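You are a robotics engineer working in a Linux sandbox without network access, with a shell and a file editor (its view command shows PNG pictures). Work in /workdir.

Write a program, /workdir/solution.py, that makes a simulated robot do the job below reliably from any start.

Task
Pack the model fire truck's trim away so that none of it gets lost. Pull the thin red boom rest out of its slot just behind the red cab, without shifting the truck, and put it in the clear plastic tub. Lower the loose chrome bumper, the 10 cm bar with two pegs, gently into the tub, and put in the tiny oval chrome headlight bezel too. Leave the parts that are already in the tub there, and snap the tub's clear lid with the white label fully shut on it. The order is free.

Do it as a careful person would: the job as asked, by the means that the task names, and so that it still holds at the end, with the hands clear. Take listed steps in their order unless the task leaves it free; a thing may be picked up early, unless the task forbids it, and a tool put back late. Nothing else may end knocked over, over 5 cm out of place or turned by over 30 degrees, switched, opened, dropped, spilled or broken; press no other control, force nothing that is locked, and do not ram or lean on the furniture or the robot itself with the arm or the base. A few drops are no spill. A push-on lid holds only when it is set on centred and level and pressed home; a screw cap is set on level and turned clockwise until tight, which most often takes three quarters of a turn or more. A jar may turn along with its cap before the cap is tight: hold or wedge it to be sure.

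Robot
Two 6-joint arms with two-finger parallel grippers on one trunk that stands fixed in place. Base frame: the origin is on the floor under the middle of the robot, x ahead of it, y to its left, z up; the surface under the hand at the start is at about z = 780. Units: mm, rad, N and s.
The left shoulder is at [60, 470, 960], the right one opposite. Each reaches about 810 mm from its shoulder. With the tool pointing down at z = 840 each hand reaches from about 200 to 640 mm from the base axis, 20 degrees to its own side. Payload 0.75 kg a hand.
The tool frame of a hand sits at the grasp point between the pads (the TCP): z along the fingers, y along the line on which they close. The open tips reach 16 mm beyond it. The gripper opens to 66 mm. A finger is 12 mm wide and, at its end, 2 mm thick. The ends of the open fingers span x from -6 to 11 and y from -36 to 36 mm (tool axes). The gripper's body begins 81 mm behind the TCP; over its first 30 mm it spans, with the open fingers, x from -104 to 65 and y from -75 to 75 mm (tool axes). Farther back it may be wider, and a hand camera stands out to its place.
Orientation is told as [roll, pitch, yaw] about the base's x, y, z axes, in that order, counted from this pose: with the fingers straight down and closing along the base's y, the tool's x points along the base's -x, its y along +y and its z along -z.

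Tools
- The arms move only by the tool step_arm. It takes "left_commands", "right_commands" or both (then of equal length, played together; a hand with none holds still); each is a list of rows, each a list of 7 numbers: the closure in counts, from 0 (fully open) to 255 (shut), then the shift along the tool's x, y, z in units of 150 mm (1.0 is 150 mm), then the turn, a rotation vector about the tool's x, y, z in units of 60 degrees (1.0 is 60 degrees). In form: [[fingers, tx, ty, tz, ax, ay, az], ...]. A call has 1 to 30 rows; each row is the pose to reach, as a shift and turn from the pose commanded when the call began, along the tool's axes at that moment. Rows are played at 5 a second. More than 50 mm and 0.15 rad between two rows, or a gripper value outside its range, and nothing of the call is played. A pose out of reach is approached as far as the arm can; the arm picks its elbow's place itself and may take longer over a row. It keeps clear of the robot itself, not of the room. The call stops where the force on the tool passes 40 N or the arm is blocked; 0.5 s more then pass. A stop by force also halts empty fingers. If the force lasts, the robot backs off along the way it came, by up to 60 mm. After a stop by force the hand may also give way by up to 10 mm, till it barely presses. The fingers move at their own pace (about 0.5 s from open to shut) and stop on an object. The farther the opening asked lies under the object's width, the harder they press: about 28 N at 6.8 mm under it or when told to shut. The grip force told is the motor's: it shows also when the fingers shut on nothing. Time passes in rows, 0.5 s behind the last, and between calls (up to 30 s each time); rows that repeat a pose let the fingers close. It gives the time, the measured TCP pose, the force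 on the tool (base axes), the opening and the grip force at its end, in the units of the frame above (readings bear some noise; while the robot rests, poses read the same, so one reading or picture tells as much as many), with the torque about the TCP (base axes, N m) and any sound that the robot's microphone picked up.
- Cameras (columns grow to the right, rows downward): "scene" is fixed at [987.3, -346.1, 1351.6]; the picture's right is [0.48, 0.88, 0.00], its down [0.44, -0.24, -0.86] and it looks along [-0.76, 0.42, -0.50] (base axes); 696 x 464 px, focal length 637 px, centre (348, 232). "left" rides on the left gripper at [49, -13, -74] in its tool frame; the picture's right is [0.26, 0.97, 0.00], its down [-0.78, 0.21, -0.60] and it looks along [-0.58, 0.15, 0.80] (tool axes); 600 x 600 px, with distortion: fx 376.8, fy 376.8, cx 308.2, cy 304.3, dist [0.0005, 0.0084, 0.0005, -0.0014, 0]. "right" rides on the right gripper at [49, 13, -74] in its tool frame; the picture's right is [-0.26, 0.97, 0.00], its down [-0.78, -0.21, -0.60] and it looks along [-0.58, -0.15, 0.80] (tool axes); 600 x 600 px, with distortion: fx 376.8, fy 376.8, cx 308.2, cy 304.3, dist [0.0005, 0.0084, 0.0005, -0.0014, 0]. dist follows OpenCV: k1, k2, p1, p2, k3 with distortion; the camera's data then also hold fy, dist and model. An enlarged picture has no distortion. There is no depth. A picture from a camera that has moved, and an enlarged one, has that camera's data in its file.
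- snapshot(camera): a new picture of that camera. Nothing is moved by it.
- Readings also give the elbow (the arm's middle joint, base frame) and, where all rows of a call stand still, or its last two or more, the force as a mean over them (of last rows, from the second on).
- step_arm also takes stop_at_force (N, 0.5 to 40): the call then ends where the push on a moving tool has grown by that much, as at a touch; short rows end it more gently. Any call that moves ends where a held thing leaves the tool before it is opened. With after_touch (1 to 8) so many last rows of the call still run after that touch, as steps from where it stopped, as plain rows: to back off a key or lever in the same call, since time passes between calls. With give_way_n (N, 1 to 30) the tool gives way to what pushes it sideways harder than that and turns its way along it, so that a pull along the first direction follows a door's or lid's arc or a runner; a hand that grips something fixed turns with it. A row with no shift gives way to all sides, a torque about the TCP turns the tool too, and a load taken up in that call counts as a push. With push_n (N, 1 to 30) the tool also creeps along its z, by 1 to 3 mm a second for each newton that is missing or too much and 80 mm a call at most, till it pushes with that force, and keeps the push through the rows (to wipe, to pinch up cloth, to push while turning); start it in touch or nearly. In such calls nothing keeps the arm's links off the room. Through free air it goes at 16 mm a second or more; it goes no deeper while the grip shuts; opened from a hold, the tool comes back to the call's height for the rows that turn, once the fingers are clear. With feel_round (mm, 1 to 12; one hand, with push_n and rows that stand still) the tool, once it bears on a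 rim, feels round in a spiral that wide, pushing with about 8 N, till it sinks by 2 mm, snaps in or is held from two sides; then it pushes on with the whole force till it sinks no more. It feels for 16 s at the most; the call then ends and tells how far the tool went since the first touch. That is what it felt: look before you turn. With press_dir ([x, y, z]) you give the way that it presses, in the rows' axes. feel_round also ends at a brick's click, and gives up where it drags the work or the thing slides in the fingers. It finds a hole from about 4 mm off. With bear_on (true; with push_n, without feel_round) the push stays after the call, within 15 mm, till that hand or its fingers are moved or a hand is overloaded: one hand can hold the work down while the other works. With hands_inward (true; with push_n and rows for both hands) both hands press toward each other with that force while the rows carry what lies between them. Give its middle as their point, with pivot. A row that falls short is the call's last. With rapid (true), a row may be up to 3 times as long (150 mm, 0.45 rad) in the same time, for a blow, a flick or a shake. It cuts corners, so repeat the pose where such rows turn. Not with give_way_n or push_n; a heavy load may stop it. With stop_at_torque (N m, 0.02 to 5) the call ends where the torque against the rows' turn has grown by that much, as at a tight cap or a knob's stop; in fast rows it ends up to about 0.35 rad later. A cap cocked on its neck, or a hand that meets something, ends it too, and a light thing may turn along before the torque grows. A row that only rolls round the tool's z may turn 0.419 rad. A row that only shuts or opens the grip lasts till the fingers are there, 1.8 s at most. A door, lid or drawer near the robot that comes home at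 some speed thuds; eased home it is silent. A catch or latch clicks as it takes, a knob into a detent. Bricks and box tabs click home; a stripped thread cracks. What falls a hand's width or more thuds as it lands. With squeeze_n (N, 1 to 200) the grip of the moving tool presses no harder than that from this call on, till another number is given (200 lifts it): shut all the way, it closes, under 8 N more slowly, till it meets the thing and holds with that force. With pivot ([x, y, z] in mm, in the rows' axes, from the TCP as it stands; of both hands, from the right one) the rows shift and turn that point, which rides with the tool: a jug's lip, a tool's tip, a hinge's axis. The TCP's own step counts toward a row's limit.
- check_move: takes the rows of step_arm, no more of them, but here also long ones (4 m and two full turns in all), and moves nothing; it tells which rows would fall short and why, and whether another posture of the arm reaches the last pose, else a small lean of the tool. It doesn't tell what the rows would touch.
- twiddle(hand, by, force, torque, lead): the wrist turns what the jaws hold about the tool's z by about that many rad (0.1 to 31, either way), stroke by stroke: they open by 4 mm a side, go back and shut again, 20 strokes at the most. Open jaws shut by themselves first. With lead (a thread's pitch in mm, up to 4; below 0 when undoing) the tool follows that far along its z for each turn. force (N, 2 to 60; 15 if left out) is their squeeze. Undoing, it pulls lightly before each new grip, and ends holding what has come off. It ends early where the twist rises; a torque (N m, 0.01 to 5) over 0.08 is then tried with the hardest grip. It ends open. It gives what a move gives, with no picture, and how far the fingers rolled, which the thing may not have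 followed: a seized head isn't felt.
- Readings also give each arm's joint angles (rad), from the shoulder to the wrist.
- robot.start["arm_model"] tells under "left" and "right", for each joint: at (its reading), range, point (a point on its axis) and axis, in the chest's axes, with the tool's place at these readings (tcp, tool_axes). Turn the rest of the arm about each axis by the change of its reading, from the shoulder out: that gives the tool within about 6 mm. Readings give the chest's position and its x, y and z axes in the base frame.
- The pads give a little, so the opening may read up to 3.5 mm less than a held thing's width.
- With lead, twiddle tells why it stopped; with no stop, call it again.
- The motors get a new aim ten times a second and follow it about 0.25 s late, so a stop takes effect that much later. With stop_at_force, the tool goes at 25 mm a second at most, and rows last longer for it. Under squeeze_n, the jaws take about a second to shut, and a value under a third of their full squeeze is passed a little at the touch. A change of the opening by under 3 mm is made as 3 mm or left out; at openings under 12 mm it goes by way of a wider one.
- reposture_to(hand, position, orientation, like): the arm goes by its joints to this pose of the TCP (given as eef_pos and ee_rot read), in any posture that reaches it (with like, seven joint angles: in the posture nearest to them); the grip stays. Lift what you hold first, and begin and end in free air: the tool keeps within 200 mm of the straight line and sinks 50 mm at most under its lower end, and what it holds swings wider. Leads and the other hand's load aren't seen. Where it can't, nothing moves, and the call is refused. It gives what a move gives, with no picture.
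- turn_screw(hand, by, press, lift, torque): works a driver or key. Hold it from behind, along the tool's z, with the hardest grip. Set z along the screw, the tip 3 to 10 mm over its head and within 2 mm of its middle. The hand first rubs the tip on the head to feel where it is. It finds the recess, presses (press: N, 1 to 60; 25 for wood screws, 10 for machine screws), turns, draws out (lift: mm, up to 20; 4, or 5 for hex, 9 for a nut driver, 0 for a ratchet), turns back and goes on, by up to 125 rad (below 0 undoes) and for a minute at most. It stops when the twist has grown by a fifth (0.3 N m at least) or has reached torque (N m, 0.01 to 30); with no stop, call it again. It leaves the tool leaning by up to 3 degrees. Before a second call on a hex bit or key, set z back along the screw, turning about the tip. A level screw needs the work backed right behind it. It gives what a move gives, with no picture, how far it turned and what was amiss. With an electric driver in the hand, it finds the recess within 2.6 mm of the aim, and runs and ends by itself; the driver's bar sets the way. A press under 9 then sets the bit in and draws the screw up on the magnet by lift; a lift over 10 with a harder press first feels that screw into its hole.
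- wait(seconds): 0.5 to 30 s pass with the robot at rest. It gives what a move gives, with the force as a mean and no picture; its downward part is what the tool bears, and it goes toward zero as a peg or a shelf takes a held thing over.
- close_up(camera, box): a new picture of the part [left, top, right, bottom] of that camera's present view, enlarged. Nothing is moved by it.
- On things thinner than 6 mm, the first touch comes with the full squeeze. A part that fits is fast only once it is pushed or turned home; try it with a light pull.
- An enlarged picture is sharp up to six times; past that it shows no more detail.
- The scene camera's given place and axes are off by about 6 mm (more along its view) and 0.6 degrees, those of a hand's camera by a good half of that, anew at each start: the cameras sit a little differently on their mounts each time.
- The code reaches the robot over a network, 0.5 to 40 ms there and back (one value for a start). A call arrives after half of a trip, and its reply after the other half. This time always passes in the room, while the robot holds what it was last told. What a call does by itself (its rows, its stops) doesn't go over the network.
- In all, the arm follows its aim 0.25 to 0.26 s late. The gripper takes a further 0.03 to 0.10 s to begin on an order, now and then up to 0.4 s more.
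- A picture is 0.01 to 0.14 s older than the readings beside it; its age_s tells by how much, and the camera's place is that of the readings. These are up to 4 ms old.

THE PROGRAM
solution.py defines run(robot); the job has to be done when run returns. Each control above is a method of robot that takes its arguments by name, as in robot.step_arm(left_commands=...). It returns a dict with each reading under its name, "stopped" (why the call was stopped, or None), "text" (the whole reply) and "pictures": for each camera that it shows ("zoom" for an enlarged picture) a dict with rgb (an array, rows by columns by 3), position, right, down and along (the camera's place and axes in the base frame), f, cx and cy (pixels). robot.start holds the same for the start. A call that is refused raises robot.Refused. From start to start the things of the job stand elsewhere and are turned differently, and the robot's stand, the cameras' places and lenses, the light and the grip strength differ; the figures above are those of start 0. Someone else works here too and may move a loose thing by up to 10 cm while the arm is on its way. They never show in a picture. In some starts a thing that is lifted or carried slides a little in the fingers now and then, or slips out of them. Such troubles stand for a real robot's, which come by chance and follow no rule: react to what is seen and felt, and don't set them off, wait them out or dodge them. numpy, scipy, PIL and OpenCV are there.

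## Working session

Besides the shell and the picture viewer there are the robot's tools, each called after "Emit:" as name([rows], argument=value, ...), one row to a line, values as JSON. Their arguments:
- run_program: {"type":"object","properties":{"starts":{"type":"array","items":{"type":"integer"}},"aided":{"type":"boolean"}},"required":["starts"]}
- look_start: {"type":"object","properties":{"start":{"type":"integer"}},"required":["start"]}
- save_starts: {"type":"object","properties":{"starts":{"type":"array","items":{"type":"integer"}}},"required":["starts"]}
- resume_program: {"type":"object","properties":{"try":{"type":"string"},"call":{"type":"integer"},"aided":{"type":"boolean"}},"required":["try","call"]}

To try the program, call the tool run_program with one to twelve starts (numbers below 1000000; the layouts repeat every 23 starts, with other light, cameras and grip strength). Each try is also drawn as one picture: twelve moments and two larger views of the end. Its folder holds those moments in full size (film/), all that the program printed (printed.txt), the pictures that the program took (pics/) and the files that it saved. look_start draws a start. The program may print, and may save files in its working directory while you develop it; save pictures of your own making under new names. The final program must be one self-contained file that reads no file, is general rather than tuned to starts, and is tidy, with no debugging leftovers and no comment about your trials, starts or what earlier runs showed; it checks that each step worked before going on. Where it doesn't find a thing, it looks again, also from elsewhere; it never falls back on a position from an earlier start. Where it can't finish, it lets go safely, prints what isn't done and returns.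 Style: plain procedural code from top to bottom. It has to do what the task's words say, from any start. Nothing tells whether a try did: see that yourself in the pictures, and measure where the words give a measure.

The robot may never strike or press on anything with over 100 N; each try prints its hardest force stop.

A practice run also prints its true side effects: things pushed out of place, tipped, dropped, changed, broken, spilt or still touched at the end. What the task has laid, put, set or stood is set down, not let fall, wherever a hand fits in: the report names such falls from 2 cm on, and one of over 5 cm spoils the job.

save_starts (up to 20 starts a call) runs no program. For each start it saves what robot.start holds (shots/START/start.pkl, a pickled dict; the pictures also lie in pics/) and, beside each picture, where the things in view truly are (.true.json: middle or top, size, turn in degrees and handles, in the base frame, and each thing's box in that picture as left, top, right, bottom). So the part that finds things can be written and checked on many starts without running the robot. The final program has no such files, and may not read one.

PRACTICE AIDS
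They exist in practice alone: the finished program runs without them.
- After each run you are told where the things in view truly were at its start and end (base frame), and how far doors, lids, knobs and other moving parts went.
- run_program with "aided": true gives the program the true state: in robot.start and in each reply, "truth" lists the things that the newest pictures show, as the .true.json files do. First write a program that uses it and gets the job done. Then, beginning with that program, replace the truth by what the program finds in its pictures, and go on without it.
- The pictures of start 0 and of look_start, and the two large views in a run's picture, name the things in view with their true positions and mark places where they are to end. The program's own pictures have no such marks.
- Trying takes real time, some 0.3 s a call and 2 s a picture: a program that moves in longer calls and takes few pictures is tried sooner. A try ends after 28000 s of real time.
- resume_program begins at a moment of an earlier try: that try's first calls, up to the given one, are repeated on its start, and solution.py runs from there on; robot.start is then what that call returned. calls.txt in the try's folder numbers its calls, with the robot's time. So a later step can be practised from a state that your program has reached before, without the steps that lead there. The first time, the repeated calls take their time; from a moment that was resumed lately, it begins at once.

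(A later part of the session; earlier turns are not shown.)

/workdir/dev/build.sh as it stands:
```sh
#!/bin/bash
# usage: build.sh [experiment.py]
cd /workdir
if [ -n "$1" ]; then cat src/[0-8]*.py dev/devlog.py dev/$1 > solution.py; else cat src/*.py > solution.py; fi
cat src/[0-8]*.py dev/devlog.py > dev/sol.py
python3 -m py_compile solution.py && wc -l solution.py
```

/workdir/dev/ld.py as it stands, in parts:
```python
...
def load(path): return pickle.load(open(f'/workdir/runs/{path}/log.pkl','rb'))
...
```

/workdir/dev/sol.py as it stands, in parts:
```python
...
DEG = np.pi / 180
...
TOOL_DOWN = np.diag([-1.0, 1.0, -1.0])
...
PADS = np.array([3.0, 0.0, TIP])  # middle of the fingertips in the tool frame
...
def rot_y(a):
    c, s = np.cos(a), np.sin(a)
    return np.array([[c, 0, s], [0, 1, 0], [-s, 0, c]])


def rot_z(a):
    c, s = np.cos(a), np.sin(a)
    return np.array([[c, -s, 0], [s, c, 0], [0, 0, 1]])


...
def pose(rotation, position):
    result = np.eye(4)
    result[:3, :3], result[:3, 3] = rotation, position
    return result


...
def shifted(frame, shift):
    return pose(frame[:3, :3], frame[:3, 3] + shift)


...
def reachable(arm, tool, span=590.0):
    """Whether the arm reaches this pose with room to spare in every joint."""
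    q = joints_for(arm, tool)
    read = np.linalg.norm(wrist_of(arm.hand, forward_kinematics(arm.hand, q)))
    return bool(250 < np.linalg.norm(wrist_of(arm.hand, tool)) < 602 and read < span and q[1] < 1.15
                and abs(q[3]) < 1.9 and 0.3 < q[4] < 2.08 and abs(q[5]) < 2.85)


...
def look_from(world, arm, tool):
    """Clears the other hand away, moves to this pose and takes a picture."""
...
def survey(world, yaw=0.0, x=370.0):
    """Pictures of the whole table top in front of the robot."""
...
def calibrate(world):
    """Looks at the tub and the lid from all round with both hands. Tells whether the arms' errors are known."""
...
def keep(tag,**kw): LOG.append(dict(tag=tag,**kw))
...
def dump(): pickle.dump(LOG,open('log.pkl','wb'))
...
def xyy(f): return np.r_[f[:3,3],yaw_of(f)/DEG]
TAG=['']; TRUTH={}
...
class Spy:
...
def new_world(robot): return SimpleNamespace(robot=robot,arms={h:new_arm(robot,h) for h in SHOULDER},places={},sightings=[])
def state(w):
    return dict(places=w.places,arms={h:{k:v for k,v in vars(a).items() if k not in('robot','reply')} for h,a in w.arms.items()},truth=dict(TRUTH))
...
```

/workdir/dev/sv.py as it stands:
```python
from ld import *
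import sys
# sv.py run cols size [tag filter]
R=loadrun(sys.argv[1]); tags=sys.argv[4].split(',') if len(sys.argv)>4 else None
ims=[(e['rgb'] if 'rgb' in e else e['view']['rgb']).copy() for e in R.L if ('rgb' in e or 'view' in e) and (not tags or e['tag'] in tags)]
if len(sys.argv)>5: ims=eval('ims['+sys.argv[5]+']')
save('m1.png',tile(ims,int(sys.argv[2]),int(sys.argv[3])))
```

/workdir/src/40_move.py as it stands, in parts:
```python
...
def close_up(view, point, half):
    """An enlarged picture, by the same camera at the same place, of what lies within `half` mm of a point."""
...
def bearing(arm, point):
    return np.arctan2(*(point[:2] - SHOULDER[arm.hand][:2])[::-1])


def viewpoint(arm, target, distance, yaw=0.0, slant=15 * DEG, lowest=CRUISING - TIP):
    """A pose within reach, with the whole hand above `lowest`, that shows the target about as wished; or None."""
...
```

View /workdir/dev/m1.png

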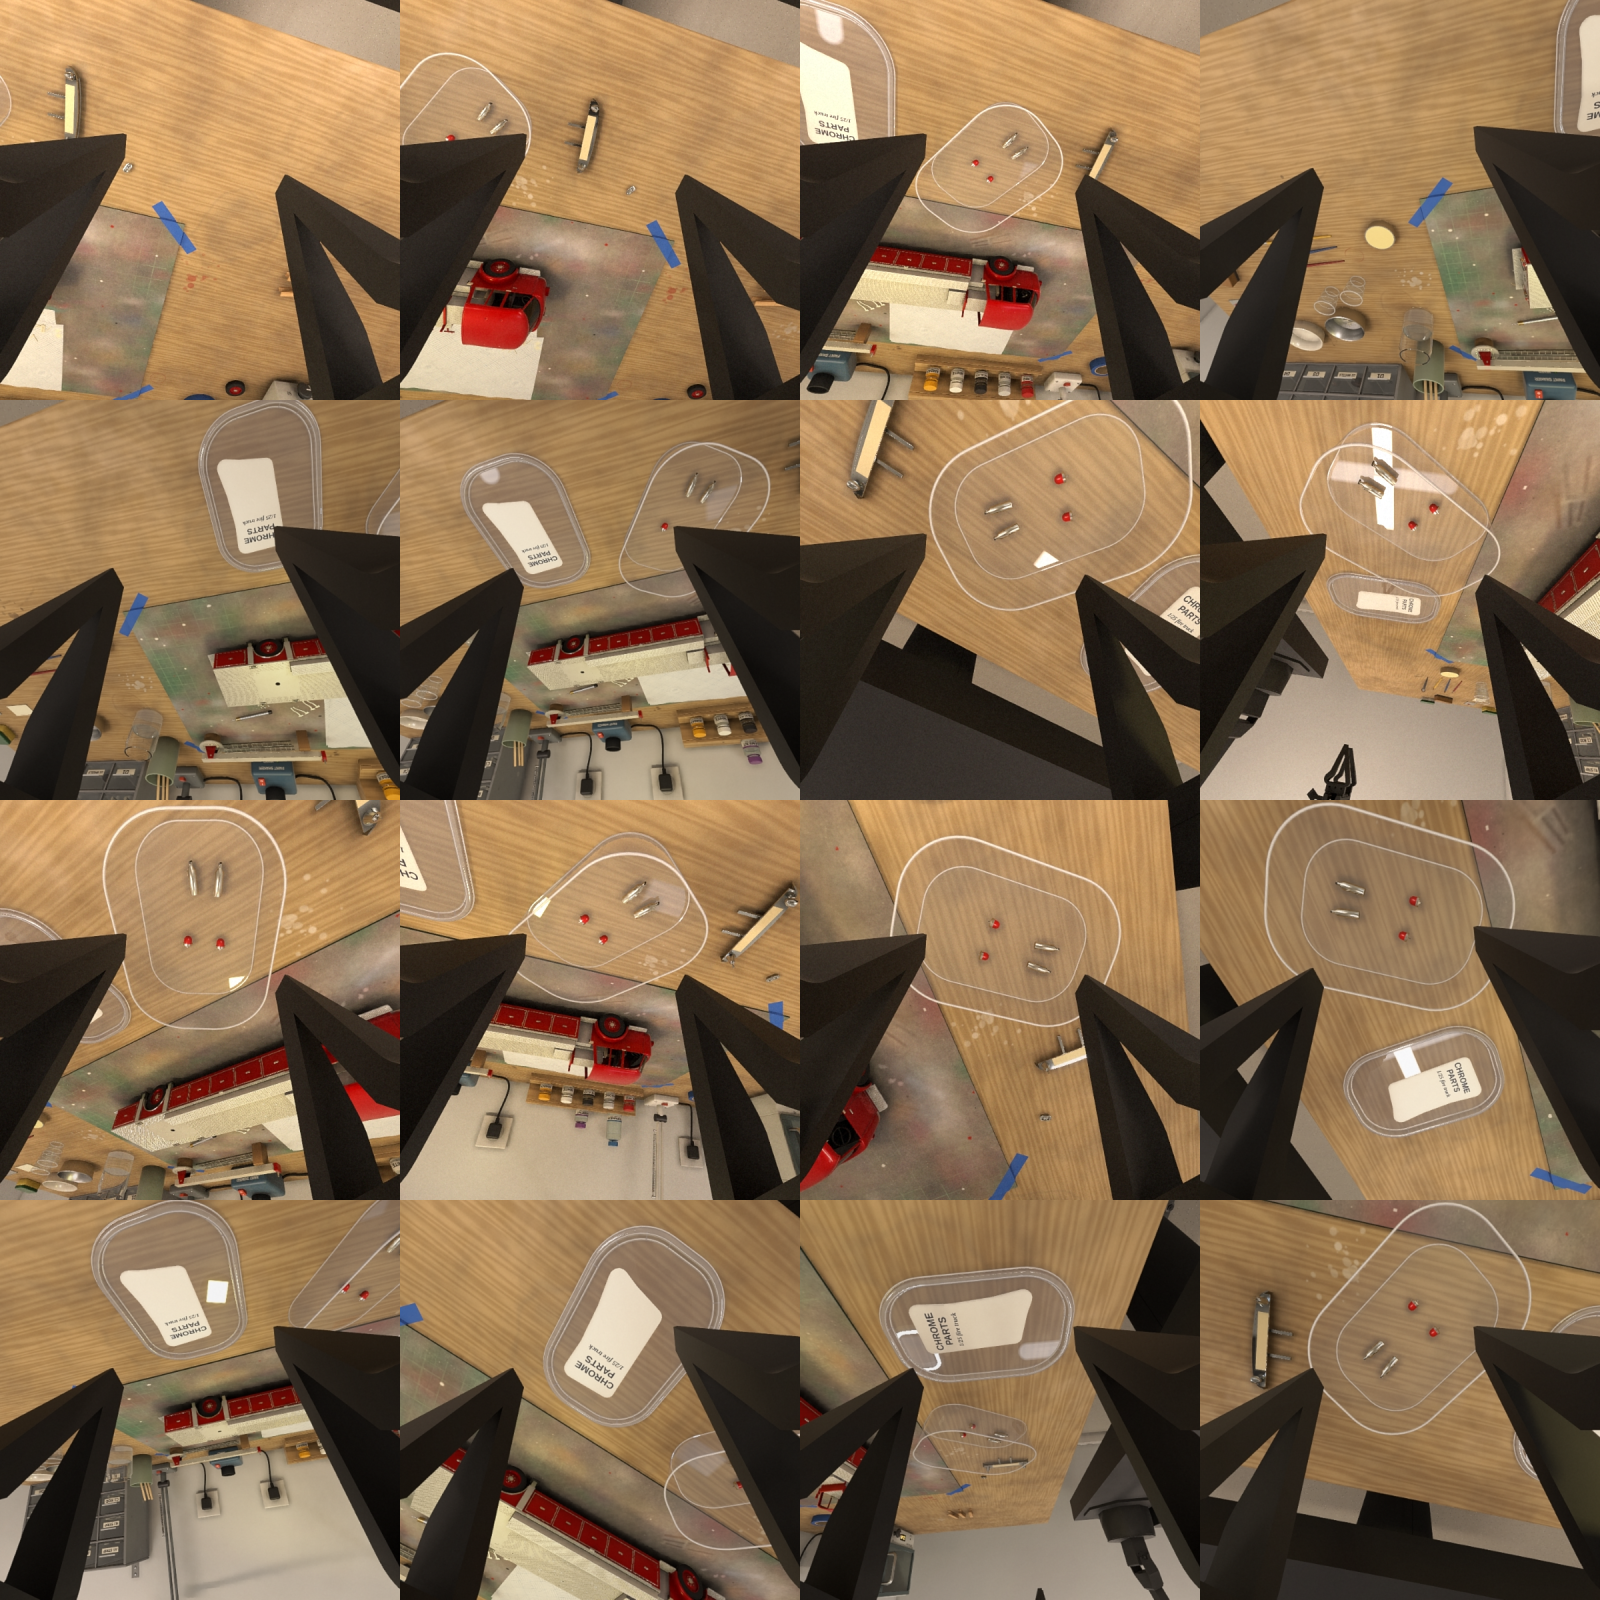

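```bash
cd /workdir/dev; python3 - <<'E'
from ld import *
for r in ('010_start0','011_start0'):
    L=load(r); print(r,[e['tag'] for e in L])
E
python3 sv.py 010_start0 4 400 wide,zoom "0:8"; cp m1.png m2.png; python3 sv.py 011_start0 3 500 wide,zoom
```

```text
010_start0 ['wide', 'zoom', 'wide', 'zoom', 'wide', 'zoom', 'wide', 'zoom', 'wide', 'zoom', 'wide', 'zoom', 'state']
011_start0 ['wide', 'zoom', 'wide', 'zoom', 'scene', 'scene', 'scene', 'scene', 'scene', 'scene', 'scene', 'wide', 'zoom', 'state']
```

View /workdir/dev/m1.png

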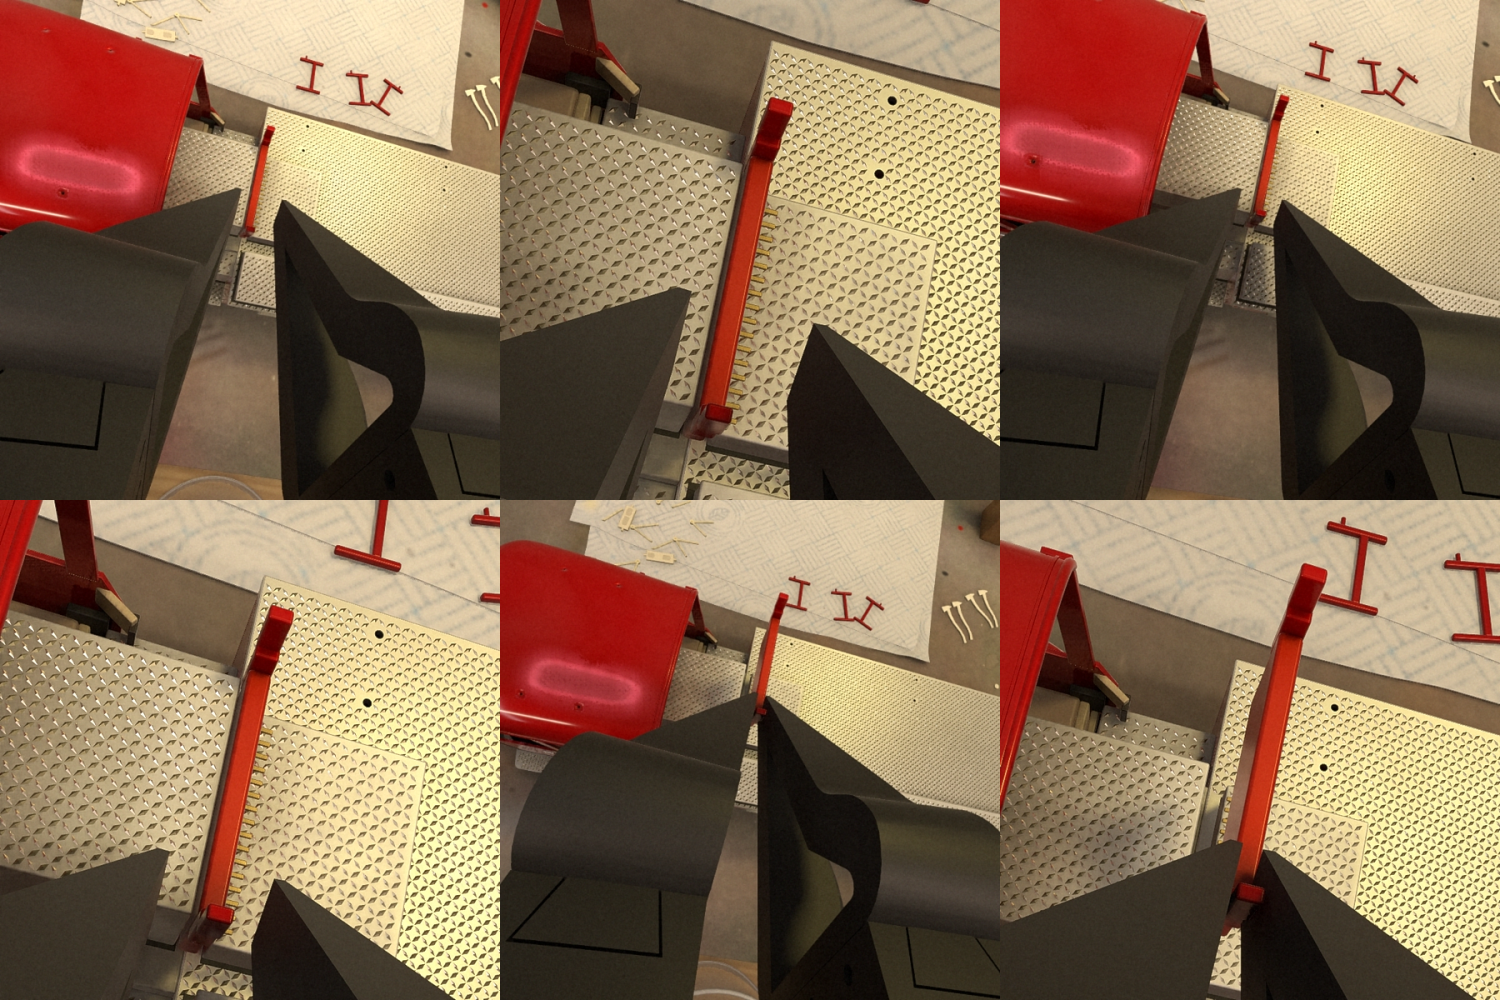

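View /workdir/dev/m2.png

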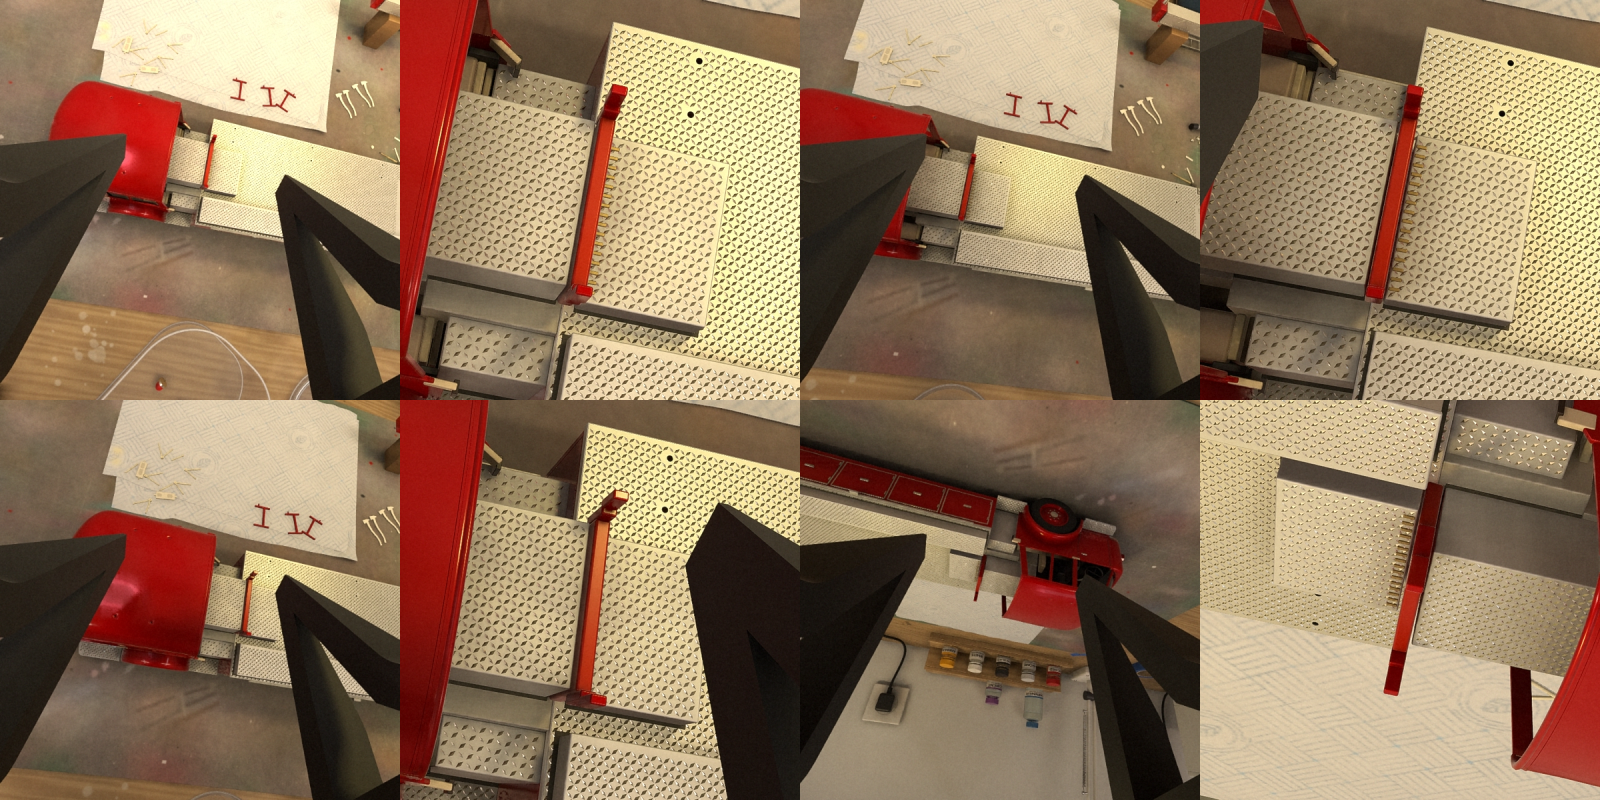

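```bash
cd /workdir/dev; cat > exp_f.py <<'E'
def run(robot):
    robot=Spy(robot); w=new_world(robot)
    try:
        TAG[0]='survey'; views=survey(w)
        TAG[0]='cal'; ok=calibrate(w); print('cal',ok,len(w.sightings),robot.n,round(time.process_time()),[ (k,xyy(w.places[k])[[0,1,3]]-np.r_[TRUTH[n]['centre'][:2],TRUTH[n]['yaw']+90]) for k,n in(('tub','parts tub'),('lid','tub lid'))])
        keep('truth0',truth=dict(TRUTH))
        def arm_for(p): return w.arms['left' if p[1]>-20 else 'right']
        for name,tag,half in(('chrome bumper','bumper',65),('headlight bezel','bezel',25)):
            p=np.array(TRUTH[name]['centre'],float); arm=arm_for(p)
            for dist,sl,turn in((190,8,0),(200,40,50)):
                t=viewpoint(arm,p,dist,bearing(arm,p)+turn*DEG,sl*DEG,lowest=865)
                if t is None: print('no view',tag); continue
                TAG[0]=tag; v=look_from(w,arm,t); TAG[0]=tag+'_zoom'; close_up(v,p,half); keep('truth',truth=dict(TRUTH))
        p=np.array(TRUTH['boom rest']['centre'],float); p[2]=868; arm=arm_for(p)
        R=rot_y(-47*DEG)@TOOL_DOWN@rot_z(np.pi); g=pose(R,p+(-15,0,-5)-R@PADS)
        for d in((-40,0,90),(-35,0,45),(10,0,45)):
            if not reachable(arm,shifted(g,d)): print('unreachable',d); continue
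            TAG[0]='rest'; v=look_from(w,arm,shifted(g,d)); TAG[0]='rest_zoom'; close_up(v,p,35)
        print('calls',robot.n)
    finally:
        keep('state',**state(w)); dump()
E
./build.sh exp_f.py
```

```text
847 solution.py
```

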